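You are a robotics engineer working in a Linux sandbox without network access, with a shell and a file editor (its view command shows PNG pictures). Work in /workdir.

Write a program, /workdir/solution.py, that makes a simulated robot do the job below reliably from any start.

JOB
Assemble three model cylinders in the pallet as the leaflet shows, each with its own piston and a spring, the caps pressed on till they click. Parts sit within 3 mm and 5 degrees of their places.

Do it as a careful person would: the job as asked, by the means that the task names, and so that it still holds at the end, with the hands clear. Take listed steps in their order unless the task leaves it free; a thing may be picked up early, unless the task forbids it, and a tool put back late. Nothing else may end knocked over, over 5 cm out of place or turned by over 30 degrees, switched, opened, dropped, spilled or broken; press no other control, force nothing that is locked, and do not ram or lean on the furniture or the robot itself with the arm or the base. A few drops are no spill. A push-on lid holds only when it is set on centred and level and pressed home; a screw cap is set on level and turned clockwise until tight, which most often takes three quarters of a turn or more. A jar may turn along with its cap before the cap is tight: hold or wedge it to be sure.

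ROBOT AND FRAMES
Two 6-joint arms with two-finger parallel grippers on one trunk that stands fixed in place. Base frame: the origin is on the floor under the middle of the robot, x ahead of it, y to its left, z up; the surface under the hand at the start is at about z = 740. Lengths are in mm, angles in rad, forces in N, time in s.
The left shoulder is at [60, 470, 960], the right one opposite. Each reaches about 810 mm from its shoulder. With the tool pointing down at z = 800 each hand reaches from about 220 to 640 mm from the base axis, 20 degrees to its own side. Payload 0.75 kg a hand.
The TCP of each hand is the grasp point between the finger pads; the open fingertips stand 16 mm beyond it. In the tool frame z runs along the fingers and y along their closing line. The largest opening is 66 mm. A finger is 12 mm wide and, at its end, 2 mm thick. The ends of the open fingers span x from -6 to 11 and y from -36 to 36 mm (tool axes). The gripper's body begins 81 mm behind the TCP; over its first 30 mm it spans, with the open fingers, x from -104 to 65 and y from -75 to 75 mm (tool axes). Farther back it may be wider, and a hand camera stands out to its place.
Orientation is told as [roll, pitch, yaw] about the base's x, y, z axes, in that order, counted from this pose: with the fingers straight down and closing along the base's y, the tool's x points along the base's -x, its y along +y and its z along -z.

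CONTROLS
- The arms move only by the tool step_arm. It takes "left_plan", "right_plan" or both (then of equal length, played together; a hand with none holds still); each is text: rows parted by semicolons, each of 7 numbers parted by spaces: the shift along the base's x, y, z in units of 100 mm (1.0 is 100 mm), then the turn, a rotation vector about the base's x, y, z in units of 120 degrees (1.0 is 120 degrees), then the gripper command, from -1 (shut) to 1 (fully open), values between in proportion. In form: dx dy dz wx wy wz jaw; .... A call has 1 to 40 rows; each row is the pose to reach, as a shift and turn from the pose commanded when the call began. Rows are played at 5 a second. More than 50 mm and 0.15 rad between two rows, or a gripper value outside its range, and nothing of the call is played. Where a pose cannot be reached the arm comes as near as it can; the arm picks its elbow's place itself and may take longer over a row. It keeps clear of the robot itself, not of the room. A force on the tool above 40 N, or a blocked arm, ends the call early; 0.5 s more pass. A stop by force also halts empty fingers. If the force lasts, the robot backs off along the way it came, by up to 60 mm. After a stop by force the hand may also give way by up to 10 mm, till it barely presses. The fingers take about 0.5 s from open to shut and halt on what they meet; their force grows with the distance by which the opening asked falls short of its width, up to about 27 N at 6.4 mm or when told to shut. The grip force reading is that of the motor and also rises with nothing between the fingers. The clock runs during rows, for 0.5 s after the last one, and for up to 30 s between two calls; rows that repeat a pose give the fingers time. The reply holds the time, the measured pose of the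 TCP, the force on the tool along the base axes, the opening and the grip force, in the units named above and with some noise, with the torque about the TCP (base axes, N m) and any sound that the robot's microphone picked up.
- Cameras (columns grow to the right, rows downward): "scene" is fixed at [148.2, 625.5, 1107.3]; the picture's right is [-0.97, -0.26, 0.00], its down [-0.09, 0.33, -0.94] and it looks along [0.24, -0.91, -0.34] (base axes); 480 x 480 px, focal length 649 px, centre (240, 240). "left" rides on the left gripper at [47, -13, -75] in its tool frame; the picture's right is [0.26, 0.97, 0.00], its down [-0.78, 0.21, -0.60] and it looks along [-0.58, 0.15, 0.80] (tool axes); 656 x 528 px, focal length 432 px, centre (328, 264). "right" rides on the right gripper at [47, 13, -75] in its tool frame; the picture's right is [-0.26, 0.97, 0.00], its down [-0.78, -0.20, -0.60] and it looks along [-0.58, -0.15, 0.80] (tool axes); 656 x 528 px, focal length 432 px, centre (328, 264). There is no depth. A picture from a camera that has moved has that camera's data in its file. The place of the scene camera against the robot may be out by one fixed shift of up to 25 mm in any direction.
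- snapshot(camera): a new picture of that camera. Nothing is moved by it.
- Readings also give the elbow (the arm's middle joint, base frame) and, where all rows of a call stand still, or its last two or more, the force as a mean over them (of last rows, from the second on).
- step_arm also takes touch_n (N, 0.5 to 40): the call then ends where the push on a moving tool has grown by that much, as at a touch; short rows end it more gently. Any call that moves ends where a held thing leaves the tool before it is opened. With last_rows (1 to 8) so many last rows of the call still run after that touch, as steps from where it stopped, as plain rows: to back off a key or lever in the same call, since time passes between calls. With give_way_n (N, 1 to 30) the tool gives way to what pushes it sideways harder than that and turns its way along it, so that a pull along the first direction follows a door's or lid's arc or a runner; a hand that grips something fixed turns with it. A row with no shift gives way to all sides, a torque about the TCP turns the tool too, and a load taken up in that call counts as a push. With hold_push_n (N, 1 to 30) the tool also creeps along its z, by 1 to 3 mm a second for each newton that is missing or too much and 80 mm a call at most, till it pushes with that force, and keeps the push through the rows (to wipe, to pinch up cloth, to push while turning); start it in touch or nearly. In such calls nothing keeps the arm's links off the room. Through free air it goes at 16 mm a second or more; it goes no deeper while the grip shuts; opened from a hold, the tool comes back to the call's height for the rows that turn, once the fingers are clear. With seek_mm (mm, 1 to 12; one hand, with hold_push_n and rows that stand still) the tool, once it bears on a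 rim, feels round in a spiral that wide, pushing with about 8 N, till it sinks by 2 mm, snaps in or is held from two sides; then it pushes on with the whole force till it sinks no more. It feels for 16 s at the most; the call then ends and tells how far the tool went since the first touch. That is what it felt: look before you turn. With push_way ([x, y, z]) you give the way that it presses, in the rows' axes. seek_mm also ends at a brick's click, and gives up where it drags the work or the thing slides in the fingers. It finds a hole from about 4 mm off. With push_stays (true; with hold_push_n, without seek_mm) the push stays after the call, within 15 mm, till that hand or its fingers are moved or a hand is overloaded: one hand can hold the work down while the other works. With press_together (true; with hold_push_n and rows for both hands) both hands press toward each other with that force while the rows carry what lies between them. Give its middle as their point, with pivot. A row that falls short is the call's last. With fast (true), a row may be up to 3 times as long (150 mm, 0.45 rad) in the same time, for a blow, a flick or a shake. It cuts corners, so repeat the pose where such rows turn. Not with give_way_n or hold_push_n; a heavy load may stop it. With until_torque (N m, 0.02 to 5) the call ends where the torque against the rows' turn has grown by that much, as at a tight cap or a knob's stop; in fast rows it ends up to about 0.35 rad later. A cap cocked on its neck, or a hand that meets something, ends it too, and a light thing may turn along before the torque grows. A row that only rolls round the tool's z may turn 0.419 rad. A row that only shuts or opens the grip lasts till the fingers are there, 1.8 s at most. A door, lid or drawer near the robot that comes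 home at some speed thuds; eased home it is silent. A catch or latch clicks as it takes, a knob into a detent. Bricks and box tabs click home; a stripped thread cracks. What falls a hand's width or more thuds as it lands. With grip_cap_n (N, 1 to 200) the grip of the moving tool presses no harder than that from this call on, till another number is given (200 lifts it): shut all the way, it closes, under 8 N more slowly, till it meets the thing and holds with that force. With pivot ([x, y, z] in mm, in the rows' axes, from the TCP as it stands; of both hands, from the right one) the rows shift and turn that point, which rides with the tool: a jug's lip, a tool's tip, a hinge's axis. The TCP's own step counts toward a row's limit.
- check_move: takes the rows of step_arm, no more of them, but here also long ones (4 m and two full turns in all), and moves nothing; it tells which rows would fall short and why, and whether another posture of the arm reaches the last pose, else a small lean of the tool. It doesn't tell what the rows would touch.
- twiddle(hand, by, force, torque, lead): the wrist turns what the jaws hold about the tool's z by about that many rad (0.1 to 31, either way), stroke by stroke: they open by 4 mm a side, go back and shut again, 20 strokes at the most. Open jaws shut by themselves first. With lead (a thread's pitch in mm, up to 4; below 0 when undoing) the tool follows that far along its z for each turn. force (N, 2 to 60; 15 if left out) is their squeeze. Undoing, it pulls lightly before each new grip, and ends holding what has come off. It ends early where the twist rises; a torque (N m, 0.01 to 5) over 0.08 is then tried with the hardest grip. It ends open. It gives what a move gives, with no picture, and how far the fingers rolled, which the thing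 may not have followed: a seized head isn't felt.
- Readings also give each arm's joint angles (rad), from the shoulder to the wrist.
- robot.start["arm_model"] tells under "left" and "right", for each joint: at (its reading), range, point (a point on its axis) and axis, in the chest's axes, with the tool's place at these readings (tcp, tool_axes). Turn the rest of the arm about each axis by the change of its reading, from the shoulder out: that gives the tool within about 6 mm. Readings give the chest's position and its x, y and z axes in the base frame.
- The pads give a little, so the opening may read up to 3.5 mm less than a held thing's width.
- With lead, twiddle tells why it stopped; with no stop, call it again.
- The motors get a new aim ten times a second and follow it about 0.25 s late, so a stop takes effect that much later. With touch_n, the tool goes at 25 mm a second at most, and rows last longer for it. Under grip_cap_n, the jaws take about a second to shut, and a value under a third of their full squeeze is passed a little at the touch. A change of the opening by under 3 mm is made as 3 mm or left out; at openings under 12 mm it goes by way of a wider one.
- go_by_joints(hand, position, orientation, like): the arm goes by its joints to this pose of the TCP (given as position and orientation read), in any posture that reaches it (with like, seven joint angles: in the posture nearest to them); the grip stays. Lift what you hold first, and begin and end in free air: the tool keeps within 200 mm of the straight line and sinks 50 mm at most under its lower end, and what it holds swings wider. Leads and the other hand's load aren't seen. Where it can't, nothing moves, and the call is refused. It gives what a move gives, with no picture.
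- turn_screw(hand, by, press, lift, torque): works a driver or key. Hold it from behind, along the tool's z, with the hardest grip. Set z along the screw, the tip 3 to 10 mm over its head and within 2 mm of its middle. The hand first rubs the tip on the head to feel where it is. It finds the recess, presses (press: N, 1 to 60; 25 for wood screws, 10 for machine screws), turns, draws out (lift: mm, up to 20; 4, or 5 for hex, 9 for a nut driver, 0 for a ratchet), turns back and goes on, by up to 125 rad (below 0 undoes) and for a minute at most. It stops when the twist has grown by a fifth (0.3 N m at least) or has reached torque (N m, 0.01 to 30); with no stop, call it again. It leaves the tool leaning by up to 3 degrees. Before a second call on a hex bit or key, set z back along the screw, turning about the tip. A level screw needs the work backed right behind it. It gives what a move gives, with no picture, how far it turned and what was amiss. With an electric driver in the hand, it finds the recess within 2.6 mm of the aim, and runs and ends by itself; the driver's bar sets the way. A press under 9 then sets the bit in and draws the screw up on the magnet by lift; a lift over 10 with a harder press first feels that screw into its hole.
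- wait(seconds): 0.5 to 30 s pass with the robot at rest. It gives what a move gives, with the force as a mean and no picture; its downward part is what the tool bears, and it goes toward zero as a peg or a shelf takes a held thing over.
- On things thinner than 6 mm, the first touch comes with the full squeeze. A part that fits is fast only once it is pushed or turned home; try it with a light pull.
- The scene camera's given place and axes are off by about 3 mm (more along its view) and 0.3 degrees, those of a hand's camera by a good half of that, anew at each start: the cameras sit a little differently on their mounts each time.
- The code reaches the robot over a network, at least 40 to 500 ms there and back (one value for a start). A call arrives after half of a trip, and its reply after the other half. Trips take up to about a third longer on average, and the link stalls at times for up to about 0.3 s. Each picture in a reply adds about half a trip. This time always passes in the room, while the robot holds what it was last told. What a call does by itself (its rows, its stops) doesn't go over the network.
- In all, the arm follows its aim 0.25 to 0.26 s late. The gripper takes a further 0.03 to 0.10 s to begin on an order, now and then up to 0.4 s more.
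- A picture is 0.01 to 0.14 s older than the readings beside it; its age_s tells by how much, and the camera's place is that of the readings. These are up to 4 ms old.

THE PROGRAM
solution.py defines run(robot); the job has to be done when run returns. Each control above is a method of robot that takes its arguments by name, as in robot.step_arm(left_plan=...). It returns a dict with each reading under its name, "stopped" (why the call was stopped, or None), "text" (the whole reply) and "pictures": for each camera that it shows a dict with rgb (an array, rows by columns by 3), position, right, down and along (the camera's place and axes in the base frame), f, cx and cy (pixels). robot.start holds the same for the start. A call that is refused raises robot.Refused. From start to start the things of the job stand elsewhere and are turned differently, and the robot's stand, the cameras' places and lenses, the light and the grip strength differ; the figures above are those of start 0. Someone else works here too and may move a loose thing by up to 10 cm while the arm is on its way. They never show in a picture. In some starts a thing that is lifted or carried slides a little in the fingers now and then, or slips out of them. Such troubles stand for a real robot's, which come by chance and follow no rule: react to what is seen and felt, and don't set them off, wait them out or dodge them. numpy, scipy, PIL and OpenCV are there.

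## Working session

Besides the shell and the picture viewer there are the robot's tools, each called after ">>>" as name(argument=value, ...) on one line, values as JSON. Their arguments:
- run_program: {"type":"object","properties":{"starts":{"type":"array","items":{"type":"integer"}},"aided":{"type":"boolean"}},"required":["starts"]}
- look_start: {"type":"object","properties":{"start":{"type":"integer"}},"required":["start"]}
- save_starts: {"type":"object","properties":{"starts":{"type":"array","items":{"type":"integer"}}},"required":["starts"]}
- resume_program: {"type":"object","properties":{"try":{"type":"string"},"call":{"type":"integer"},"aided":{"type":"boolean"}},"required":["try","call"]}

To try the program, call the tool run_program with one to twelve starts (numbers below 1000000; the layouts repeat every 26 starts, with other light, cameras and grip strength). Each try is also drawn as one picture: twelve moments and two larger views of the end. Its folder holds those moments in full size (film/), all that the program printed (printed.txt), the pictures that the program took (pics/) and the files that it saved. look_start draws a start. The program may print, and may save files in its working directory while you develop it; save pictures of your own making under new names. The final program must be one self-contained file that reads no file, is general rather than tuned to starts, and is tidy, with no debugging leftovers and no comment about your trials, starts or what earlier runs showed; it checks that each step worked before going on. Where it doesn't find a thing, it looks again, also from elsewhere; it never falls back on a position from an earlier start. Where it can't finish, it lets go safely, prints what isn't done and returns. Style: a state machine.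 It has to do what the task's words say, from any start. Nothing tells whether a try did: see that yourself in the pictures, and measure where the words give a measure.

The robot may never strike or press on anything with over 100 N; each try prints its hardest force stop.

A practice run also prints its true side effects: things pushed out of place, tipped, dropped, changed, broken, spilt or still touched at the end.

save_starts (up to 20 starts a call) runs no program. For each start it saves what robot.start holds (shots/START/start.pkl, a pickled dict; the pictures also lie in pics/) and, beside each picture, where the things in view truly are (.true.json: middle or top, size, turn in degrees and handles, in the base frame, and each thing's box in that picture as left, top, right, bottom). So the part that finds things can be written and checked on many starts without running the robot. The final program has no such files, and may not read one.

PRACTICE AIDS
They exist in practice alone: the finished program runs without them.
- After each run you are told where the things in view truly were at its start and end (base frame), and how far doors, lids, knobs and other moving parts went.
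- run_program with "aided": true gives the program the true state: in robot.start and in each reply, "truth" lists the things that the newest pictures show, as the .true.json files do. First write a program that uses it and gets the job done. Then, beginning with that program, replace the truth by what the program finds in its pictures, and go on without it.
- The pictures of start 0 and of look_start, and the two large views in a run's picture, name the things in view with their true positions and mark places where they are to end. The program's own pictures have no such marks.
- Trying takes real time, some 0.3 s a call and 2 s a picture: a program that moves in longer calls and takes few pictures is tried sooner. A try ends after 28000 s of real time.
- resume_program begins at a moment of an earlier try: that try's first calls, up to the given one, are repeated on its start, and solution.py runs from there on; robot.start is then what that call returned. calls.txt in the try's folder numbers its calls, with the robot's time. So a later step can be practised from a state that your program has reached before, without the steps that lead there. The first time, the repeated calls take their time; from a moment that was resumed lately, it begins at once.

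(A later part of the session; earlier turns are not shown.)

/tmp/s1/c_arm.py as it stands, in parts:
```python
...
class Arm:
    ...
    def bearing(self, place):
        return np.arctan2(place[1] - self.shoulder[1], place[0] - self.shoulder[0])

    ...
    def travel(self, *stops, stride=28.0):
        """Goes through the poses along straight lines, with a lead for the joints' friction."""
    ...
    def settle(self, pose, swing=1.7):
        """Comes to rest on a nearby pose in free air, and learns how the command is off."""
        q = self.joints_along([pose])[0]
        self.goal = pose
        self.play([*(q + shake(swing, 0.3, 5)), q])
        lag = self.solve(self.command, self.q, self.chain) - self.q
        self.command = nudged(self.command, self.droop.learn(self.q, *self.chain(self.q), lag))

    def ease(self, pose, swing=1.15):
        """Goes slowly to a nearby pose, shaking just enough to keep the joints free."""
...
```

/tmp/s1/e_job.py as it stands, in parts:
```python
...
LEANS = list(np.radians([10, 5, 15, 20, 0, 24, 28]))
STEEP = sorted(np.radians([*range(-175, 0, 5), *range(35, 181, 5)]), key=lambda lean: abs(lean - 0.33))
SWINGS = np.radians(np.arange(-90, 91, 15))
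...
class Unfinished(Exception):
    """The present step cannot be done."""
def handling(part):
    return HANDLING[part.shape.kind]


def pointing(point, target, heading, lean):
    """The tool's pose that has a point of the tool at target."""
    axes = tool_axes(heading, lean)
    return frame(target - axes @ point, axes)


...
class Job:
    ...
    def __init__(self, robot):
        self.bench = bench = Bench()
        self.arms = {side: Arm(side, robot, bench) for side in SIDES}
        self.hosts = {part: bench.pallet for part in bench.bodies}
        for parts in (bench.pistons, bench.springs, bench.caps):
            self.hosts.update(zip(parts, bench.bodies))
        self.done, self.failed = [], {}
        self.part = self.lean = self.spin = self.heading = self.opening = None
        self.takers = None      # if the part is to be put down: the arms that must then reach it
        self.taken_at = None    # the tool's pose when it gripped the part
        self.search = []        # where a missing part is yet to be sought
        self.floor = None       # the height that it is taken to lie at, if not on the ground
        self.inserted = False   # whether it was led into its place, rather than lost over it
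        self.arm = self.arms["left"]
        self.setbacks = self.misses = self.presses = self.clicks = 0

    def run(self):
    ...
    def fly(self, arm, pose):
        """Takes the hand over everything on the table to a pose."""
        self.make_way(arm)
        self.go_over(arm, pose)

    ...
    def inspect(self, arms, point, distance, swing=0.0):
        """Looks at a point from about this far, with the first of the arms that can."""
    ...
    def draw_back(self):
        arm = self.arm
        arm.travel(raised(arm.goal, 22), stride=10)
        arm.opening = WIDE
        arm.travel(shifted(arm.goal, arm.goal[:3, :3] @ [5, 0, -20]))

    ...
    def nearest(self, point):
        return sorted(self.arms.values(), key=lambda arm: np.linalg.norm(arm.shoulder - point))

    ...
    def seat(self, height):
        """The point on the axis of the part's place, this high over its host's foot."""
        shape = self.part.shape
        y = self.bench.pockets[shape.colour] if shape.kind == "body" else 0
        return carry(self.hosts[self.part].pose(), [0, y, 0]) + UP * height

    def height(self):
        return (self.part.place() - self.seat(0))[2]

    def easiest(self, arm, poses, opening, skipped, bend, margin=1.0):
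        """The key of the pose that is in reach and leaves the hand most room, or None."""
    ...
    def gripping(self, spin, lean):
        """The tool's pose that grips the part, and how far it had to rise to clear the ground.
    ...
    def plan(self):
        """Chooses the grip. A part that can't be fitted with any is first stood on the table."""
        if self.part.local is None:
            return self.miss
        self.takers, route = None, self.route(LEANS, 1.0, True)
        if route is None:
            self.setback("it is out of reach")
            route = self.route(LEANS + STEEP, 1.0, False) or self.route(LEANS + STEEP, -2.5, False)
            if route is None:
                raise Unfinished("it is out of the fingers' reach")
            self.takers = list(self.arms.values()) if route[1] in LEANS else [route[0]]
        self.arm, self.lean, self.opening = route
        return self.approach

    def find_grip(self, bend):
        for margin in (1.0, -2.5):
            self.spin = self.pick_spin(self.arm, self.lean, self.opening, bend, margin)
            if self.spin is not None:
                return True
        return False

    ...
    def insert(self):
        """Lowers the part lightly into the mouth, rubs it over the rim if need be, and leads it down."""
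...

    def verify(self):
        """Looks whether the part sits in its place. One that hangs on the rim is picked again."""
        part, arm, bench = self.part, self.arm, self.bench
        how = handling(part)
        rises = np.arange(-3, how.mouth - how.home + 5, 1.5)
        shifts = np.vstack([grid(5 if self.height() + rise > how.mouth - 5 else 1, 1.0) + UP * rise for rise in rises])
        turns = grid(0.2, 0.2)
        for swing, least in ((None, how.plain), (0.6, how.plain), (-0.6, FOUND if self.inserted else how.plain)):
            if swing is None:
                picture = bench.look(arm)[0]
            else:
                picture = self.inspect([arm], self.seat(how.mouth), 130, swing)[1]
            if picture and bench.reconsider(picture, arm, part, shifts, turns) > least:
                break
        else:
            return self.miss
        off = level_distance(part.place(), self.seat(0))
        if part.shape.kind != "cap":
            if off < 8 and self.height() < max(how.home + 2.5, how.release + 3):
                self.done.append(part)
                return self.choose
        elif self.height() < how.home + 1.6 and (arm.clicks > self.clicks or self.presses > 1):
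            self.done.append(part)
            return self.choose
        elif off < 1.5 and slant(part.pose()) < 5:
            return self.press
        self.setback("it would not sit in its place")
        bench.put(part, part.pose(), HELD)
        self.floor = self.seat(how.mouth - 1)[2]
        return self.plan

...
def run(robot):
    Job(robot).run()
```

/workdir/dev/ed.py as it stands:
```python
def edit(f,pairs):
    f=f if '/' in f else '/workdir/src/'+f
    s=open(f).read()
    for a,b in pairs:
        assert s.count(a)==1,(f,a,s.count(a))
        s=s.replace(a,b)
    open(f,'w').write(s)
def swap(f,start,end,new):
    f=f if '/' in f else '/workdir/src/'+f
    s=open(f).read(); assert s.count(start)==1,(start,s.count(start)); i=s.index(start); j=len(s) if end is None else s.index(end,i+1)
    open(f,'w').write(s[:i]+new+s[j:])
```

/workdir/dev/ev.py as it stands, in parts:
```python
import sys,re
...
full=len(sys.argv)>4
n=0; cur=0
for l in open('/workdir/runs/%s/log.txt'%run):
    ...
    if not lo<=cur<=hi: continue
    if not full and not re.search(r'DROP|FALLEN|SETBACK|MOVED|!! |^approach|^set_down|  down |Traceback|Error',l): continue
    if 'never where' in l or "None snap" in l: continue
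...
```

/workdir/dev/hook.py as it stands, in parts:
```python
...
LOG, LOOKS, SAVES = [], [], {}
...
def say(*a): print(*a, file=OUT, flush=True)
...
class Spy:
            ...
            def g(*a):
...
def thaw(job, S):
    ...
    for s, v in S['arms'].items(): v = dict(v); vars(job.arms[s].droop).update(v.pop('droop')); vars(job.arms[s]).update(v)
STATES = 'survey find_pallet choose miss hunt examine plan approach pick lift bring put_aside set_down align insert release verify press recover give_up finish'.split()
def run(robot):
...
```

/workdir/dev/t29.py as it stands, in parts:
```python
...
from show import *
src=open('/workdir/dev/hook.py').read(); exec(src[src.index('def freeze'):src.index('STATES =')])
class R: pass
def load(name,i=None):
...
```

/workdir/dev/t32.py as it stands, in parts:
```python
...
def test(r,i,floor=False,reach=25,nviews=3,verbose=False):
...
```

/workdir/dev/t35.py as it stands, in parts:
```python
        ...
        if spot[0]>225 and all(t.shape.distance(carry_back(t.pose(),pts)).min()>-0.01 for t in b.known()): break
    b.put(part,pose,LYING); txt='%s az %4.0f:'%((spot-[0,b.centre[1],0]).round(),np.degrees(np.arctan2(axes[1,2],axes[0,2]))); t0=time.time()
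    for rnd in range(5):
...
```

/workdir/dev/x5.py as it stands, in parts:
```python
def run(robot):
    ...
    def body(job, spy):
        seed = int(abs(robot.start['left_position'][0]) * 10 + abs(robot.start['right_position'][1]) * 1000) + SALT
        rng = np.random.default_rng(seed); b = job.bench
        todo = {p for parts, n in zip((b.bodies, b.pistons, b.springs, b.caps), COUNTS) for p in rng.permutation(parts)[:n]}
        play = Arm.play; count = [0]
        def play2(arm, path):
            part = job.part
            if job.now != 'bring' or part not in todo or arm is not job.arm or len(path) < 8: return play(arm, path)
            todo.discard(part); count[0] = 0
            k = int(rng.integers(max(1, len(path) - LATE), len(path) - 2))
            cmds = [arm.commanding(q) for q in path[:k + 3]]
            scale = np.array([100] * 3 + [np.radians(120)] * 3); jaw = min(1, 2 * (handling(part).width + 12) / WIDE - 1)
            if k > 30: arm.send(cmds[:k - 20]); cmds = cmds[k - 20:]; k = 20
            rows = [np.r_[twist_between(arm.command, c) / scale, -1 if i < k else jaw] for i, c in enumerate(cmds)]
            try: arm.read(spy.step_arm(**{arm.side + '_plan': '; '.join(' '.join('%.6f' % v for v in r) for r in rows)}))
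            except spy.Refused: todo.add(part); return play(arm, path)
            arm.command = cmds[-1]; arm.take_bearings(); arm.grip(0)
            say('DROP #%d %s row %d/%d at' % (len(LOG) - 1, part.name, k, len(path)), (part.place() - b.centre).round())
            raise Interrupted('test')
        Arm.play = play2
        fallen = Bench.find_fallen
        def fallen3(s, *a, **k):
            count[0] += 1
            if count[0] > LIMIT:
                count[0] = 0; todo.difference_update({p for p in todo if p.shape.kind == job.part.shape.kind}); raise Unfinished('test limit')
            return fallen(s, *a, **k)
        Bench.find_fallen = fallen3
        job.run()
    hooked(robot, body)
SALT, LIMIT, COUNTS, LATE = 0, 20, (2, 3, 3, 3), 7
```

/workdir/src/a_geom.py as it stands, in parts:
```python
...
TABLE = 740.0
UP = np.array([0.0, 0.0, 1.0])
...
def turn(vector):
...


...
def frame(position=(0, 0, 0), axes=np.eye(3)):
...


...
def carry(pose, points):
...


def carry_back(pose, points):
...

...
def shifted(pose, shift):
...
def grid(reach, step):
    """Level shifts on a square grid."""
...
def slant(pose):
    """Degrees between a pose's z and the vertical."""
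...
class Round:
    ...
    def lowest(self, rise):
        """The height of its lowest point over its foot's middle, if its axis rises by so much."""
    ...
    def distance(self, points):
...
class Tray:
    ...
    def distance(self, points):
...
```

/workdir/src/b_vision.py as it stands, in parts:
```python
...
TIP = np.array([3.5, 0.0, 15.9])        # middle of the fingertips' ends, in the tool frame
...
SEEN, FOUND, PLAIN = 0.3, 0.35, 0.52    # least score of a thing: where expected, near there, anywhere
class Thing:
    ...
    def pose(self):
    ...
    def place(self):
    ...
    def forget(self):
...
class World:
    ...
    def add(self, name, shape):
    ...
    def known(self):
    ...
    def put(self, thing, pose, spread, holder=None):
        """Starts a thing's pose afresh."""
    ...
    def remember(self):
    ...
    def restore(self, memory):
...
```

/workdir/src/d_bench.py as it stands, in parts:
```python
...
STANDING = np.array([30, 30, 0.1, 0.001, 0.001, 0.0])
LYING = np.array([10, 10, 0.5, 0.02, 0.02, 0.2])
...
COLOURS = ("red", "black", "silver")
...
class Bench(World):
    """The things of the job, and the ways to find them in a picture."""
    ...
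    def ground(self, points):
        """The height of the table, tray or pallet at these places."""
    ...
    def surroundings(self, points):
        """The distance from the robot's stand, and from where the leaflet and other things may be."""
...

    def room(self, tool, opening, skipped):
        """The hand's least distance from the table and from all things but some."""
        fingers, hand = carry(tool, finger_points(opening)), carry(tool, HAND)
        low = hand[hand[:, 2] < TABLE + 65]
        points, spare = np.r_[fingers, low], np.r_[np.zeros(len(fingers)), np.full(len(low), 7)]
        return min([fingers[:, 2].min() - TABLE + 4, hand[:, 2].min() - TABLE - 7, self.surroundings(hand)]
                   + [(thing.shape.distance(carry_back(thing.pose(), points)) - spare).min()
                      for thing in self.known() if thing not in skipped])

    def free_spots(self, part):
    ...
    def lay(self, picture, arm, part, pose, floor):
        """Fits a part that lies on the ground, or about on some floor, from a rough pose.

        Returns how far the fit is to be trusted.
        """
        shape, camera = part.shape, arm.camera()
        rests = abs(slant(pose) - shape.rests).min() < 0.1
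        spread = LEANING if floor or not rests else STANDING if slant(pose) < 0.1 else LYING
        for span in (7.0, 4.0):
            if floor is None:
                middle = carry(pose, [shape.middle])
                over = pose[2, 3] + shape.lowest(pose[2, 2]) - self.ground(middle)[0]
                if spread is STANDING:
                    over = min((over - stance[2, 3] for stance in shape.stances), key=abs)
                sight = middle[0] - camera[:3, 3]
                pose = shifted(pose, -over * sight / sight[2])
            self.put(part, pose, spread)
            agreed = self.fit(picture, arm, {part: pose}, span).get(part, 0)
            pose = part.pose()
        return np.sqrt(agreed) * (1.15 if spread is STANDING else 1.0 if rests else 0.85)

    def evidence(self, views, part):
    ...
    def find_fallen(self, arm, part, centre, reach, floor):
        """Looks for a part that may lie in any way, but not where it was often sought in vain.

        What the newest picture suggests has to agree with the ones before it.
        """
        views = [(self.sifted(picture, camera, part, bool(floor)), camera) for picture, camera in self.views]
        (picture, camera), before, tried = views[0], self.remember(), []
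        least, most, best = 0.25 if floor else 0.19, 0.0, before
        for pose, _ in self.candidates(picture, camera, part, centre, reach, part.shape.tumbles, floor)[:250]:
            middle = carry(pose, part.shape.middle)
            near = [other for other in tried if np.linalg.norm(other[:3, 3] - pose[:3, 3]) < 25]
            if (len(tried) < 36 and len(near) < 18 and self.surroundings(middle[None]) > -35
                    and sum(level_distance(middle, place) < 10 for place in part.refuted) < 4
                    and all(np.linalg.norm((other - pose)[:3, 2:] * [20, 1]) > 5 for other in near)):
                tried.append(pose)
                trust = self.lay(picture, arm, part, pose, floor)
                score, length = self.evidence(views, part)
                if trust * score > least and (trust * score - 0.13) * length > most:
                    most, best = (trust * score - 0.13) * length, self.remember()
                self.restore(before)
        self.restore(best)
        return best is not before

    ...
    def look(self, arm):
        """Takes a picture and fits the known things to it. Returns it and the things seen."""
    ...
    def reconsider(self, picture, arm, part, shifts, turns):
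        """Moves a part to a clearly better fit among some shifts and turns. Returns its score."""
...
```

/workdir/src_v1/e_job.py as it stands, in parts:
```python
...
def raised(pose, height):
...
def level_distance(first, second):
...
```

View /tmp/v/m.png

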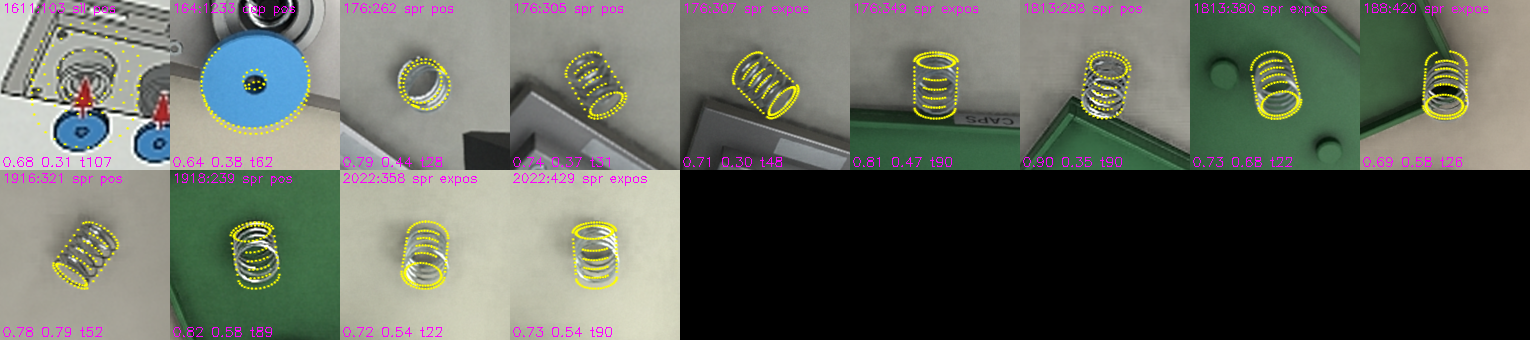

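```bash
cd /workdir && cat > /tmp/e1.py <<'E'
import sys; sys.path.insert(0,'/workdir/dev')
from ed import *
edit('d_bench.py',[("""        return np.sqrt(agreed) * (1.15 if spread is STANDING else 1.0 if rests else 0.85)
""","""        propped = self.clearance(part.middle()[None], [part]) < np.hypot(shape.radius, shape.height / 2) + 2
        return np.sqrt(agreed) * (1.15 if spread is STANDING else 1.0 if rests else 0.85 if propped else 0.6)
"""),
("len(tried) < 36 and len(near) < 18","len(tried) < 24 and len(near) < 14"),
("""    def room(self, tool, opening, skipped):""","""    def clearance(self, points, skipped, spare=0.0):
        \"\"\"The points' least distance from all things but some.\"\"\"
        return min(((thing.shape.distance(carry_back(thing.pose(), points)) - spare).min()
                    for thing in self.known() if thing not in skipped), default=np.inf)

    def room(self, tool, opening, skipped):"""),
("""        return min([fingers[:, 2].min() - TABLE + 4, hand[:, 2].min() - TABLE - 7, self.surroundings(hand)]
                   + [(thing.shape.distance(carry_back(thing.pose(), points)) - spare).min()
                      for thing in self.known() if thing not in skipped])
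""","""        return min(fingers[:, 2].min() - TABLE + 4, hand[:, 2].min() - TABLE - 7,
                   self.surroundings(hand), self.clearance(points, skipped, spare))
""")])
edit('e_job.py',[("""            if route is None:
                raise Unfinished("it is out of the fingers' reach")
""","""            if route is None:
                return self.nudge
"""),
("""    def find_grip(self, bend):""",'''    def nudge(self):
        """Pushes a part that the fingers can't get round into the open."""
        part, bench = self.part, self.bench
        middle, points = part.middle(), carry(part.pose(), np.vstack(part.shape.hulls))
        pushes = []
        for angle in np.radians(np.arange(0, 360, 30)):
            way = turn(UP * angle)[:, 0]
            gain = min(bench.clearance(points + 24 * way + 2 * UP, [part]), middle[0] + 24 * way[0] - 215, 15)
            back = middle + way * (((points - middle) @ way).min() - 7)
            if bench.clearance(points + 8 * way + 2 * UP, [part]) > -1:
                pushes += [(rise / 2 - gain, back + rise * UP, 31 * way)
                           for rise in np.arange(-2, points[:, 2].max() - middle[2] - 1.5, 1.5)]
        part.refuted.append(middle)
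        for (_, back, push), arm in product(sorted(pushes, key=itemgetter(0)), self.nearest(middle)):
            poses = [pointing(TIP, back, arm.bearing(back) + swing, lean)
                     for swing, lean in product(SWINGS, (0, 0.45, -0.35))]
            poses = {index: pose for index, pose in enumerate(poses) if bench.room(pose, 0, []) > 0.7
                     and all(bench.room(shifted(pose, share * push), 0, [part]) > 0.7 for share in (0.3, 0.6))}
            index = self.easiest(arm, {index: shifted(pose, push) for index, pose in poses.items()}, 0, [part], 0.45)
            if index is not None:
                self.arm, arm.opening, pose = arm, 0.0, poses[index]
                self.fly(arm, raised(pose, 25))
                arm.settle(raised(pose, 25))
                arm.ease(pose, 1.3)
                arm.travel(shifted(pose, push), stride=2.5)
                part.local, self.floor, bench.views = shifted(part.pose(), push), None, []
                self.draw_back()
                break
        return self.miss

    def find_grip(self, bend):''')])
swap('e_job.py','    def verify(self):','        off = level_distance(part.place(), self.seat(0))\n        if part.shape.kind','''    def sunk(self):
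        """Whether the part is down in its pocket or bore."""
        how = handling(self.part)
        return (self.height() < max(how.home + 2.5, how.release + 3)
                and level_distance(self.part.place(), self.seat(0)) < 8)

    def verify(self):
        """Looks whether the part sits in its place. One that hangs on the rim is picked again."""
        part, arm, bench = self.part, self.arm, self.bench
        how = handling(part)
        rises = np.arange(-3, how.mouth - how.home + 5, 1.5)
        shifts = np.vstack([grid(5 if self.height() + rise > how.mouth - 5 else 1, 1.0) + UP * rise for rise in rises])
        for swing, least in ((None, how.plain), (0.6, how.plain), (-0.6, FOUND if self.inserted else how.plain)):
            picture = bench.look(arm)[0] if swing is None else self.inspect([arm], self.seat(how.mouth), 130, swing)[1]
            if picture:
                before = bench.remember()
                score = bench.reconsider(picture, arm, part, shifts, grid(0.2, 0.2))
                if score > (least if self.sunk() else max(how.plain, PLAIN)):
                    break
                bench.restore(before)
        else:
            return self.miss
''')
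edit('e_job.py',[("""        off = level_distance(part.place(), self.seat(0))
        if part.shape.kind != "cap":
            if off < 8 and self.height() < max(how.home + 2.5, how.release + 3):
                self.done.append(part)
                return self.choose
        elif self.height() < how.home + 1.6 and (arm.clicks > self.clicks or self.presses > 1):
            self.done.append(part)
            return self.choose
        elif off < 1.5 and slant(part.pose()) < 5:
            return self.press
""","""        capping = part.shape.kind == "cap"
        clicked = self.height() < how.home + 1.6 and (arm.clicks > self.clicks or self.presses > 1)
        if self.sunk() and (clicked or not capping):
            self.done.append(part)
            return self.choose
        if capping and level_distance(part.place(), self.seat(0)) < 1.5 and slant(part.pose()) < 5:
            return self.press
""")])
E
python3 /tmp/e1.py; sed -i 's/ plan approach/ plan nudge approach/' dev/hook.py; sed -i 's/\^approach|/^approach|^nudge|/' dev/ev.py; cat dev/t33.py; cd dev; cat > /tmp/t.py <<'E'
import sys; sys.path.insert(0,'/workdir/dev')
from t32 import *
for name,idx in (('020_start22',(239,241,243,320,322,324,326,328,336,338,399,401)),('020_start23',(38,40))):
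  r=Run(name)
  for i in idx:
    k,b,part,arm,key=test(r,i); log=[]; lay,ev=Bench.lay,Bench.evidence
    def lay2(s,*a): log.append([lay(s,*a)]); return log[-1][0]
    def ev2(s,*a): e=ev(s,*a); log[-1]+=[*e,part.middle().round(),round(slant(part.pose()))]; return e
    Bench.lay,Bench.evidence=lay2,ev2
    N={t.name:t for t in b.things}; col=[c for c in COLOURS if c in k['part']][0]
    c,fl=(carry(b.pallet.pose(),[0,64,0]),763.) if part.shape.kind=='body' else (N[col+' body'].place(),775.)
    t0=time.time(); ok=b.find_fallen(arm,part,c,10,fl); Bench.lay,Bench.evidence=lay,ev
    log.sort(key=lambda l:-(l[0]*l[1]-.13)*l[2])
    print(i,k['state'],k['part'][:6],len(b.views),ok,*['q%.2f l%.0f %s %d'%(l[0]*l[1],*l[2:]) for l in log[:2]],[(t['centre'],t['tilt']) for t in r.L[i][2]['truth'] if key in t['name'] and level_distance(np.array(t['centre']),c)<25],'%.0fs'%(time.time()-t0))
E
python3 /tmp/t.py
```

```text
"""phantoms on empty mouths"""
from t30 import *
for name in ('015_start1','012_start14'):
    r=Run(name); out={}
    for i,k in sorted(r.looks.items()):
        if k['state']!='verify': continue
        k,b,pic,part,arm=prep(r,i); b.put(part,k['poses'][k['part']],np.zeros(6)); N={x.name:x for x in b.things}; col=[c for c in COLOURS if c in k['part']][0]
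        nxt={'body':'piston','piston':'spring','spring':'cap'}.get(part.shape.kind)
        if not nxt: continue
        p=N['%s of the %s cylinder'%(nxt,col)]; p.forget(); mouth=N[col+' body'].place()+UP*HANDLING[nxt].mouth; b.views=[(pic,k['cam'])]
        log=[]; lay,ev=Bench.lay,Bench.evidence
        def lay2(s,*a): log.append([lay(s,*a)]); return log[-1][0]
        def ev2(s,*a): e=ev(s,*a); log[-1]+=[*e,slant(p.pose())]; return e
        Bench.lay,Bench.evidence=lay2,ev2; b.find_fallen(arm,p,mouth,10,mouth[2]-1); Bench.lay,Bench.evidence=lay,ev
        x=max(log,key=lambda x:x[0]*x[1],default=(0,0,0,0)); print(name,nxt,col,'%.2f t%.0f'%(x[0]*x[1],x[3]),flush=True)
239 verify piston 1 False q0.10 l12 [ 377. -205.  782.] 143 q0.10 l13 [ 378. -208.  784.] 128 [] 3s
241 approach piston 2 False q0.11 l13 [ 371. -207.  785.] 155 q0.09 l15 [ 378. -206.  786.] 108 [] 4s
243 approach piston 3 False q0.15 l12 [ 380. -205.  778.] 153 q0.15 l12 [ 377. -204.  778.] 168 [] 5s
320 verify spring 3 False q0.22 l20 [ 386. -136.  774.] 86 q0.18 l25 [ 386. -139.  777.] 89 [([379.0, -144.0, 784.0], 77)] 6s
322 hunt spring 3 False q0.21 l21 [ 386. -140.  780.] 98 q0.18 l21 [ 386. -140.  780.] 87 [([379.0, -144.0, 784.0], 77)] 4s
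324 hunt spring 3 True q0.28 l18 [ 390. -144.  775.] 91 q0.25 l18 [ 390. -144.  775.] 89 [([379.0, -144.0, 784.0], 77)] 5s
326 examine spring 3 False q0.18 l24 [ 387. -143.  782.] 49 q0.19 l16 [ 388. -137.  774.] 98 [([379.0, -144.0, 784.0], 77)] 5s
328 approach spring 3 False [([379.0, -144.0, 784.0], 77)] 0s
336 hunt spring 3 False q0.24 l27 [ 386. -142.  779.] 92 q0.18 l24 [ 387. -142.  777.] 92 [([379.0, -144.0, 784.0], 77)] 5s
338 examine spring 3 True q0.31 l18 [ 386. -137.  775.] 83 q0.43 l10 [ 390. -141.  771.] 97 [([379.0, -144.0, 784.0], 77)] 6s
399 verify spring 1 False q0.18 l22 [371. -82. 794.] 27 q0.16 l22 [372. -81. 793.] 36 [] 3s
401 verify spring 2 False q0.15 l24 [374. -81. 786.] 45 q0.15 l23 [372. -78. 788.] 23 [] 4s
38 verify red bo 1 True q0.64 l47 [361.  24. 777.] 1 q0.54 l47 [361.  24. 777.] 1 [([360.0, 25.0, 776.0], 0)] 5s
40 verify red bo 2 True q0.56 l68 [362.  23. 777.] 0 q0.54 l33 [362.  23. 777.] 180 [([360.0, 25.0, 776.0], 0)] 7s
```

```bash
cd /workdir && python3 - <<'E'
import sys; sys.path.insert(0,'/workdir/dev')
from ed import *
edit('d_bench.py',[("        least, most, best = 0.25 if floor else 0.19, 0.0, before\n","        most, best = 0.0, before\n"),("if trust * score > least and","if trust * score > 0.19 and")])
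E
cd dev; python3 t33.py | awk '{printf "%s %s %s %s; ", $2,$3,$4,$5}' & cat > t41.py <<'E'
"""plan for parts lying against walls"""
from t29 import *
name,kind,N,tilt=sys.argv[1],sys.argv[2],int(sys.argv[3]),float(sys.argv[4])
r,job,S=load(name); rng=np.random.default_rng(int(sys.argv[5]) if len(sys.argv)>5 else 0); b=job.bench
idx=[i for i in S if S[i]["part"] and kind in S[i]["part"] and S[i]["state"]=="plan"][0]
for f in ('fly','draw_back'): setattr(job,f,lambda *a:None)
for a in job.arms.values(): a.settle=a.ease=lambda *x:None; a.travel=lambda p,**k:moves.append(p)
for n in range(N):
    thaw(job,S[idx]); part=next(p for p in job.hosts if p.shape.kind==kind and p not in job.done); job.part=part; job.setbacks=0; part.forget(); moves=[]
    while True:
        spot=b.centre+[rng.uniform(-100,70),rng.uniform(-330,330),0]; spot[2]=b.ground(spot[None])[0]
        axes=turn(UP*(rng.uniform(0,6.28) if kind=='piston' else rng.integers(4)*np.pi/2))@turn([0,np.radians(tilt),0]); pose=frame(spot+np.r_[-axes[:2]@part.shape.middle,-part.shape.lowest(axes[2,2])],axes)
        pts=carry(pose,np.vstack(part.shape.hulls))
        if spot[2]<748 and 0<b.clearance(pts,[])<1 and b.clearance(carry(pose,[part.shape.middle]),[])<part.shape.radius+3: break
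    b.put(part,pose,LYING); txt='%s az %4.0f:'%((spot-b.centre).round(),np.degrees(np.arctan2(axes[1,2],axes[0,2]))); t0=time.time()
    nxt=job.plan()
    if nxt.__name__=='nudge':
        m=part.middle(); job.nudge()
        txt+=' NUDGE '+('%s tip z%.0f lean %.0f -> %s'%((part.middle()-m).round(),carry(moves[0],TIP)[2]-spot[2],180-slant(moves[0]),job.plan().__name__) if moves else 'none')
    else:
        job.find_grip(.5); g,rise=job.gripping(job.spin,job.lean); txt+=' lean %.0f op%.0f roll %.0f room %.1f'%(np.degrees(job.lean),job.opening,np.degrees(g[2,1]),b.room(g,job.opening,[part]))
    print(kind,txt,'%.0fs'%(time.time()-t0),flush=True)
E
python3 t41.py 019_start18 spring 10 90; wait; echo;  python3 t41.py 019_start16 piston 10 110 & python3 t41.py 019_start16 spring 8 90 1 > /tmp/b.txt; wait; cat /tmp/b.txt
```

```text
spring [ -38. -260.    5.] az  -90: lean 55 op28 roll 3 room -0.2 10s
spring [-15. 161.  -0.] az    0: lean -40 op28 roll -2 room 4.8 2s
spring [ 55. 176.   5.] az   90: lean -40 op28 roll -2 room -1.4 9s
spring [-88. 243.  -0.] az    0: lean -45 op28 roll 2 room 2.1 1s
spring [ -35. -115.   -0.] az  180: lean -85 op28 roll -1 room -2.2 12s
spring [  36. -117.   -0.] az  180: lean 90 op28 roll -1 room -1.5 9s
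spring [-86. 248.  -0.] az   90: lean 75 op28 roll -2 room 2.5 3s
spring [ -69. -170.    5.] az    0: lean 55 op28 roll -1 room 1.8 1s
spring [  65. -283.    5.] az   90: lean 85 op28 roll 3 room -0.5 7s
spring [-66. 283.   5.] az   90: lean 65 op28 roll -2 room 2.6 1s
piston red 0.00 t88; piston black 0.02 t146; piston silver 0.14 t147; spring red 0.15 t42; spring black 0.10 t15; spring silver 0.16 t97; cap red 0.00 t0; cap black 0.00 t0; cap silver 0.00 t0; piston red 0.00 t18; piston black 0.03 t107; piston silver 0.15 t154; spring red 0.18 t39; spring black 0.11 t23; spring silver 0.17 t27; cap red 0.00 t0; cap black 0.00 t0; cap silver 0.00 t0; 
piston [  51. -180.    5.] az -136: lean -70 op20 roll 1 room -2.1 4s
piston [  46. -167.    5.] az   51: lean 120 op20 roll 1 room -1.9 4s
piston [ 14. 142.  -0.] az   60: lean 110 op20 roll 0 room -0.7 4s
piston [ -11. -271.    5.] az   -7: lean 95 op20 roll -1 room -0.4 4s
piston [  -3. -326.    5.] az  -82: lean 105 op20 roll -3 room -0.8 4s
piston [  23. -272.    5.] az  142: lean -95 op14 roll -2 room -2.0 6s
piston [-61. 164.   5.] az -128: lean 110 op20 roll -3 room -0.7 4s
piston [  23. -275.    5.] az  127: lean -90 op20 roll -3 room -1.9 4s
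piston [-67. 294.   5.] az   58: lean -85 op14 roll -3 room 2.4 3s
piston [  27. -273.    5.] az  153: lean -75 op14 roll -2 room -1.9 5s
spring [ 67. 305.  -0.] az   90: lean 75 op28 roll 13 room 4.1 1s
spring [ -53. -325.    5.] az  -90: lean 60 op28 roll 3 room 3.2 1s
spring [ -36. -121.   -0.] az    0: NUDGE [ 27. -16.   0.] tip z12 lean 0 -> approach 18s
spring [ -28. -260.    5.] az   90: lean -60 op28 roll 3 room 4.7 2s
spring [-66. 322.   5.] az  -90: lean 50 op28 roll -2 room -0.7 7s
spring [ -78. -183.    5.] az   90: lean 60 op28 roll -12 room 5.3 1s
spring [  22. -148.   -0.] az   90: lean 70 op28 roll 3 room 5.1 1s
spring [ -92. -215.   -0.] az    0: lean -85 op28 roll -16 room 4.5 2s
```

```bash
cd /workdir && python3 - <<'E'
import sys; sys.path.insert(0,'/workdir/dev')
from ed import *
edit('e_job.py',[("""            route = self.route(LEANS + STEEP, 1.0, False) or self.route(LEANS + STEEP, -2.5, False)
            if route is None:
                return self.nudge
""","""            route = self.route(LEANS + STEEP, 1.0, False)
            if route is None and (self.nudged or slant(self.part.pose()) < 20):
                route = self.route(LEANS + STEEP, -2.5, False)
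            self.nudged = route is None
            if route is None:
                return self.nudge
"""),
("""        self.arm = self.arms["left"]
""","""        self.nudged = False     # whether the last try at it was a push instead of a grip
        self.arm = self.arms["left"]
"""),
("for rise in np.arange(-2, points[:, 2].max() - middle[2] - 1.5, 1.5)]","for rise in np.arange(0.4 * lowest, highest - 1.5, 1.5)]"),
("        pushes = []\n","        pushes, lowest, highest = [], points[:, 2].min() - middle[2], points[:, 2].max() - middle[2]\n"),
])
edit('/workdir/dev/x5.py',[("        job.run()\n","""        route = job.route; pushed = set()
        def route2(*a):
            if NUDGE and slant(job.part.pose()) > 60 and job.part not in pushed: return None
            return route(*a)
        nudge = job.nudge
        def nudge2():
            pushed.add(job.part); m = job.part.middle(); r = nudge(); say('nudge-> #%d' % (len(LOG) - 1), m.round(), (job.part.middle() - m).round()); return r
        job.route, job.nudge = route2, nudge2
        job.run()
"""),("SALT, LIMIT, COUNTS, LATE = 0, 20, (2, 3, 3, 3), 7","SALT, LIMIT, COUNTS, LATE, NUDGE = 0, 20, (2, 3, 3, 3), 7, True")])
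E
dev/build.sh dev/hook.py dev/x5.py
```

```text
2154 solution.py
```

>>> run_program(starts=[23,24], aided=true)

```text
start 23: the program ran to its end; ended at 2378 s after 624 calls; force stops 0; side effects: none; picture: runs/021_start23/film.png
truly, at the start (base frame, mm): wide-bore body middle [416.0, 151.0, 757.0], turned 92.0 degrees; wide piston middle [347.0, 204.0, 754.0], turned 92.0 degrees; return spring middle [338.0, -340.0, 751.0], turned 90.0 degrees; narrow-bore body middle [412.0, 261.0, 757.0], turned 92.0 degrees; narrow piston middle [349.0, 149.0, 754.0], turned 92.0 degrees; return spring middle [338.0, -230.0, 751.0], turned 90.0 degrees; wide-bore body middle [414.0, 206.0, 757.0], turned 92.0 degrees; wide piston middle [345.0, 259.0, 754.0], turned 92.0 degrees; return spring middle [338.0, -285.0, 751.0], turned 90.0 degrees; cylinder cap middle [405.0, -285.0, 759.0], turned 90.0 degrees; cylinder cap middle [405.0, -340.0, 759.0], turned 90.0 degrees; cylinder cap middle [405.0, -230.0, 759.0], turned 90.0 degrees; assembly pallet middle [378.0, -40.0, 752.0], turned -90.0 degrees; upper coils middle [338.0, -230.0, 759.0], slid to 0.0 (shut 0.0, open 8.0); upper coils middle [338.0, -285.0, 759.0], slid to 0.0 (shut 0.0, open 8.0); green parts tray middle [373.0, -285.0, 749.0], turned -90.0 degrees
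truly, at the end (base frame, mm): wide-bore body middle [363.0, 23.0, 776.0], turned 80.0 degrees; narrow-bore body middle [378.0, -40.0, 767.0], turned 64.0 degrees; narrow piston middle [378.0, -40.0, 766.0], turned 29.0 degrees; wide-bore body middle [377.0, -104.0, 767.0], turned 55.0 degrees; return spring middle [378.0, -41.0, 765.0], turned 79.0 degrees; cylinder cap middle [377.0, -104.0, 781.0], turned 148.0 degrees; cylinder cap middle [405.0, -340.0, 759.0], turned 90.0 degrees; cylinder cap middle [378.0, -40.0, 781.0], turned 169.0 degrees; green parts tray middle [373.0, -285.0, 749.0], turned -90.0 degrees; shirt basket middle [500.0, 495.0, 765.0], turned -90.0 degrees; blue t-shirt middle [502.0, -569.0, 780.0], its own corners (two of the hem, then the upper outer ends) [[546.0, -628.0, 745.0], [498.0, -592.0, 745.0], [509.0, -470.0, 745.0], [585.0, -608.0, 745.0]], the middle of its top edge [495.0, -544.0, 801.0], 17% lying open; shirt basket middle [500.0, -565.0, 765.0], turned -90.0 degrees; blue parts tray middle [382.0, 205.0, 746.0], turned -88.0 degrees; upper coils middle [378.0, -41.0, 771.0], slid to 2.4 (shut 0.0, open 8.0); assembly pallet middle [378.0, -40.0, 752.0], turned -90.0 degrees; leaflet middle [615.0, -90.0, 873.0], turned -89.0 degrees
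truly, parts that move: upper coils slides from 0 (shut) to 8 (open) mm: 0 at the start, 0 to 2.5 on the way, 2.4 at the end
Not done: the piston of the red cylinder is not fitted (test limit).
Not done: the spring of the red cylinder is not fitted (an earlier step is not done).
Not done: the cap of the red cylinder is not fitted (an earlier step is not done).
calls 625 t 2378 cpu 701 {'SETBACK': 21, 'MOVED': 4, 'FALLEN': 56, 'set_down': 4}

start 24: the program ran to its end; ended at 2370 s after 668 calls; force stops 0; side effects: none; picture: runs/021_start24/film.png
truly, at the start (base frame, mm): wide-bore body middle [405.0, 150.0, 757.0], turned 90.0 degrees; wide piston middle [338.0, 205.0, 754.0], turned 90.0 degrees; return spring middle [355.0, -343.0, 751.0], turned 91.0 degrees; narrow-bore body middle [405.0, 260.0, 757.0], turned 90.0 degrees; narrow piston middle [338.0, 150.0, 754.0], turned 90.0 degrees; return spring middle [346.0, -255.0, 751.0], turned -36.0 degrees; wide-bore body middle [405.0, 205.0, 757.0], turned 90.0 degrees; wide piston middle [338.0, 260.0, 754.0], turned 90.0 degrees; return spring middle [355.0, -288.0, 751.0], turned 91.0 degrees; cylinder cap middle [422.0, -287.0, 759.0], turned 91.0 degrees; cylinder cap middle [422.0, -342.0, 759.0], turned 91.0 degrees; cylinder cap middle [421.0, -232.0, 759.0], turned 91.0 degrees; orange t-shirt middle [502.0, 491.0, 780.0], its own corners (two of the hem, then the upper outer ends) [[546.0, 432.0, 745.0], [498.0, 468.0, 745.0], [509.0, 590.0, 745.0], [585.0, 452.0, 745.0]], the middle of its top edge [495.0, 516.0, 801.0], 17% lying open; shirt basket middle [500.0, 495.0, 765.0], turned -90.0 degrees; blue parts tray middle [373.0, 205.0, 746.0], turned -90.0 degrees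; assembly pallet middle [378.0, -40.0, 752.0], turned -90.0 degrees
truly, at the end (base frame, mm): wide-bore body middle [378.0, 24.0, 767.0], turned 79.0 degrees; return spring middle [380.0, 23.0, 765.0], turned 123.0 degrees; narrow-bore body middle [378.0, -40.0, 767.0], turned 61.0 degrees; narrow piston middle [378.0, -40.0, 766.0], turned 127.0 degrees; wide-bore body middle [378.0, -104.0, 767.0], turned 78.0 degrees; wide piston middle [378.0, 24.0, 766.0], turned 88.0 degrees; return spring middle [378.0, -40.0, 765.0], turned 156.0 degrees; cylinder cap middle [378.0, -104.0, 781.0], turned 56.0 degrees; cylinder cap middle [378.0, -40.0, 781.0], turned 171.0 degrees; cylinder cap middle [378.0, 24.0, 781.0], turned 93.0 degrees; green parts tray middle [389.0, -288.0, 749.0], turned -89.0 degrees; blue t-shirt middle [502.0, -569.0, 780.0], its own corners (two of the hem, then the upper outer ends) [[546.0, -628.0, 745.0], [498.0, -592.0, 745.0], [509.0, -470.0, 745.0], [585.0, -608.0, 745.0]], the middle of its top edge [495.0, -544.0, 801.0], 17% lying open; shirt basket middle [500.0, -565.0, 765.0], turned -90.0 degrees; blue parts tray middle [373.0, 205.0, 746.0], turned -90.0 degrees; upper coils middle [377.0, -104.0, 771.0], slid to 2.4 (shut 0.0, open 8.0); upper coils middle [378.0, -40.0, 771.0], slid to 2.5 (shut 0.0, open 8.0)
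truly, parts that move: upper coils slides from 0 (shut) to 8 (open) mm: 0 at the start, 0 to 2.5 on the way, 2.5 at the end
All three cylinders are assembled.
calls 669 t 2370 cpu 497 {'SETBACK': 26, 'MOVED': 8, 'FALLEN': 31, 'set_down': 3}
```

```bash
cd /workdir && cp -r src src_v3 && ls runs | tail -8 && wc -l src/*.py && python3 dev/ev.py 021_start23 | cut -c1-170 | head -150
```

```text
019_start17
019_start18
019_start19
019_start20
020_start22
020_start23
021_start23
021_start24
  334 src/a_geom.py
  393 src/b_vision.py
  281 src/c_arm.py
  287 src/d_bench.py
  707 src/e_job.py
 2002 total
approach #20 t=66 left lean 10 open 52 aside None sl0
DROP #34 red body row 21/24 at [ 1. 62. 52.]
SETBACK #36 recover red body: the hand was stopped again and again
MOVED #38 verify red body 0.12->0.41 d[ -3.2   5.2   6.8   2.2 -16.7] off[-3.7  4.7 21.8] sl17.0
MOVED #40 verify red body 0.15->0.54 d[  1.9  -1.4  -6.3   0.2 -14. ] off[ 0.9 -2.3  8.3] sl14.3
approach #40 t=130 left lean 24 open 52 aside None sl0
DROP #53 silver body row 27/32 at [ -0. -65.  52.]
SETBACK #55 recover silver body: the hand was stopped again and again
F #64 hunt 22s ([321,-107,762],41) [([322,-105,763],42)]
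F #66 examine 17s ([320,-107,763],42) [([322,-105,763],42)]
approach #66 t=235 right lean -10 open 52 aside 1 sl42
set_down #76 t=286
down 0.3s lam -11 tool 11 head 52 tilt 0 at [ 288. -441.  740.] low 740
down 0.2s lam -11 tool 5 head 7 tilt 6 at [ 289. -441.  742.] low 740
F #87 examine 13s ([291,-442,752],0) [([295,-442,752],0)]
approach #87 t=321 right lean 10 open 52 aside None sl0
approach #111 t=417 left lean 10 open 52 aside None sl0
approach #137 t=508 left lean 10 open 20 aside None sl0
DROP #150 piston black row 20/25 at [-1. -1. 63.]
SETBACK #152 recover piston black: the hand was stopped again and again
F #161 hunt 16s ([295,-33,746],104) [([296,-32,746],104)]
F #163 examine 10s ([295,-33,746],104) [([296,-32,746],104)]
nudge #163 t=600
nudge-> #169 [295. -33. 746.] [ 0. 31.  0.]
F #171 hunt 14s ([300,-10,746],103) [([300,-9,746],104)]
F #173 examine 10s ([300,-12,746],105) [([300,-9,746],104)]
approach #173 t=658 right lean 85 open 20 aside 1 sl105
F #175 approach 6s ([302,-11,746],102) [([300,-9,746],104)]
set_down #184 t=717
down 0.4s lam 85 tool 50 head -79 tilt 35 at [ 317. -416.  745.] low 740
down 0.5s lam 85 tool 50 head -79 tilt 35 at [ 317. -416.  745.] low 740
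F #195 examine 9s ([316,-417,750],0) [([320,-415,749],0)]
approach #195 t=755 right lean 10 open 20 aside None sl0
approach #220 t=852 left lean 24 open 20 aside None sl0
DROP #234 piston silver row 25/32 at [-21. -64.  59.]
SETBACK #236 recover piston silver: the hand was stopped again and again
F #245 hunt 11s ([298,-106,749],0) [([299,-103,749],0)]
F #247 examine 8s ([298,-106,749],0) [([299,-103,749],0)]
approach #247 t=952 right lean 10 open 20 aside None sl0
approach #269 t=1020 left lean 10 open 20 aside None sl0
DROP #283 piston red row 21/26 at [-1. 62. 57.]
SETBACK #285 recover piston red: the hand was stopped again and again
(8) F #311 hunt 8s ([188,18,749],0) [([188,19,749],0)]
(11) approach #340 t=1344 right lean 10 open 28 aside None sl0
DROP #351 spring silver row 17/20 at [ -3. -67.  63.]
SETBACK #353 recover spring silver: the hand was stopped again and again
MOVED #359 verify spring silver 0.32->0.60 d[  1.2  -4.   16.1  15.2 -16.3] off[ 0.1 -3.2 21.3] sl22.3
(1) F #363 hunt 6s ([384,-111,779],89) [([378,-109,784],89)]
F #365 examine 12s False [([378,-109,784],89)]
F #367 examine 12s ([384,-112,777],90) [([378,-109,784],89)]
nudge #367 t=1436
nudge-> #367 [ 384. -112.  777.] [0. 0. 0.]
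(1) F #371 hunt 6s ([383,-111,780],89) [([378,-109,784],89)]
F #373 examine 12s ([382,-108,778],96) [([378,-109,784],89)]
approach #373 t=1478 right lean 70 open 28 aside 1 sl84
F #375 approach 6s ([381,-111,777],91) [([378,-109,784],89)]
SETBACK #375 approach spring silver: it is out fingers' reach
nudge #375 t=1503
nudge-> #375 [ 381. -111.  777.] [0. 0. 0.]
(1) F #379 hunt 6s ([383,-111,779],91) [([378,-109,784],89)]
F #381 examine 12s ([373,-111,776],103) [([378,-109,784],89)]
approach #381 t=1546 right lean 75 open 22 aside 1 sl77
MOVED #392 lift spring silver 0.32->0.80 d[-8.2 -1.2 -3.1 -2.5 -4. ]
set_down #392 t=1609
down 0.4s lam 71 tool 50 head -69 tilt 21 at [ 327. -438.  743.] low 740
down 0.4s lam 72 tool 55 head -69 tilt 17 at [ 327. -438.  756.] low 754
F #403 examine 6s ([318,-415,748],90) [([323,-417,748],90)]
approach #403 t=1647 right lean 65 open 28 aside 1 sl90
set_down #413 t=1687
down 0.6s lam 66 tool 50 head -79 tilt 16 at [ 317. -418.  742.] low 740
down 0.7s lam 65 tool 50 head -79 tilt 15 at [ 317. -419.  742.] low 740
F #425 examine 6s ([316,-420,750],0) [([321,-415,746],0)]
approach #425 t=1727 right lean 10 open 28 aside None sl0
approach #447 t=1799 right lean 10 open 28 aside None sl0
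DROP #460 spring black row 22/28 at [-6. -2. 61.]
SETBACK #462 recover spring black: the hand was stopped again and again
F #470 hunt 11s ([365,40,772],90) []
F #473 examine 7s False []
F #475 examine 7s False []
F #477 examine 7s False []
(2) F #484 hunt 10s ([294,-79,750],0) [([294,-76,746],0)]
F #486 examine 7s ([294,-80,750],0) [([294,-76,746],0)]
approach #486 t=1964 right lean 10 open 28 aside None sl0
approach #510 t=2041 right lean 10 open 52 aside None sl0
DROP #521 cap black row 22/26 at [ 0. -4. 67.]
SETBACK #523 recover cap black: the hand was stopped again and again
F #531 hunt 9s ([351,-42,778],47) [([350,-38,777],47)]
F #533 examine 10s ([351,-41,777],47) [([350,-38,777],47)]
approach #533 t=2103 right lean 5 open 52 aside None sl47
approach #567 t=2209 right lean 10 open 52 aside None sl0
DROP #579 cap silver row 18/25 at [-22. -68.  60.]
SETBACK #581 recover cap silver: the hand was stopped again and again
F #589 hunt 9s ([299,-106,744],0) [([300,-103,744],0)]
F #591 examine 13s ([299,-107,744],0) [([300,-103,744],0)]
approach #591 t=2279 right lean 10 open 52 aside None sl0
```

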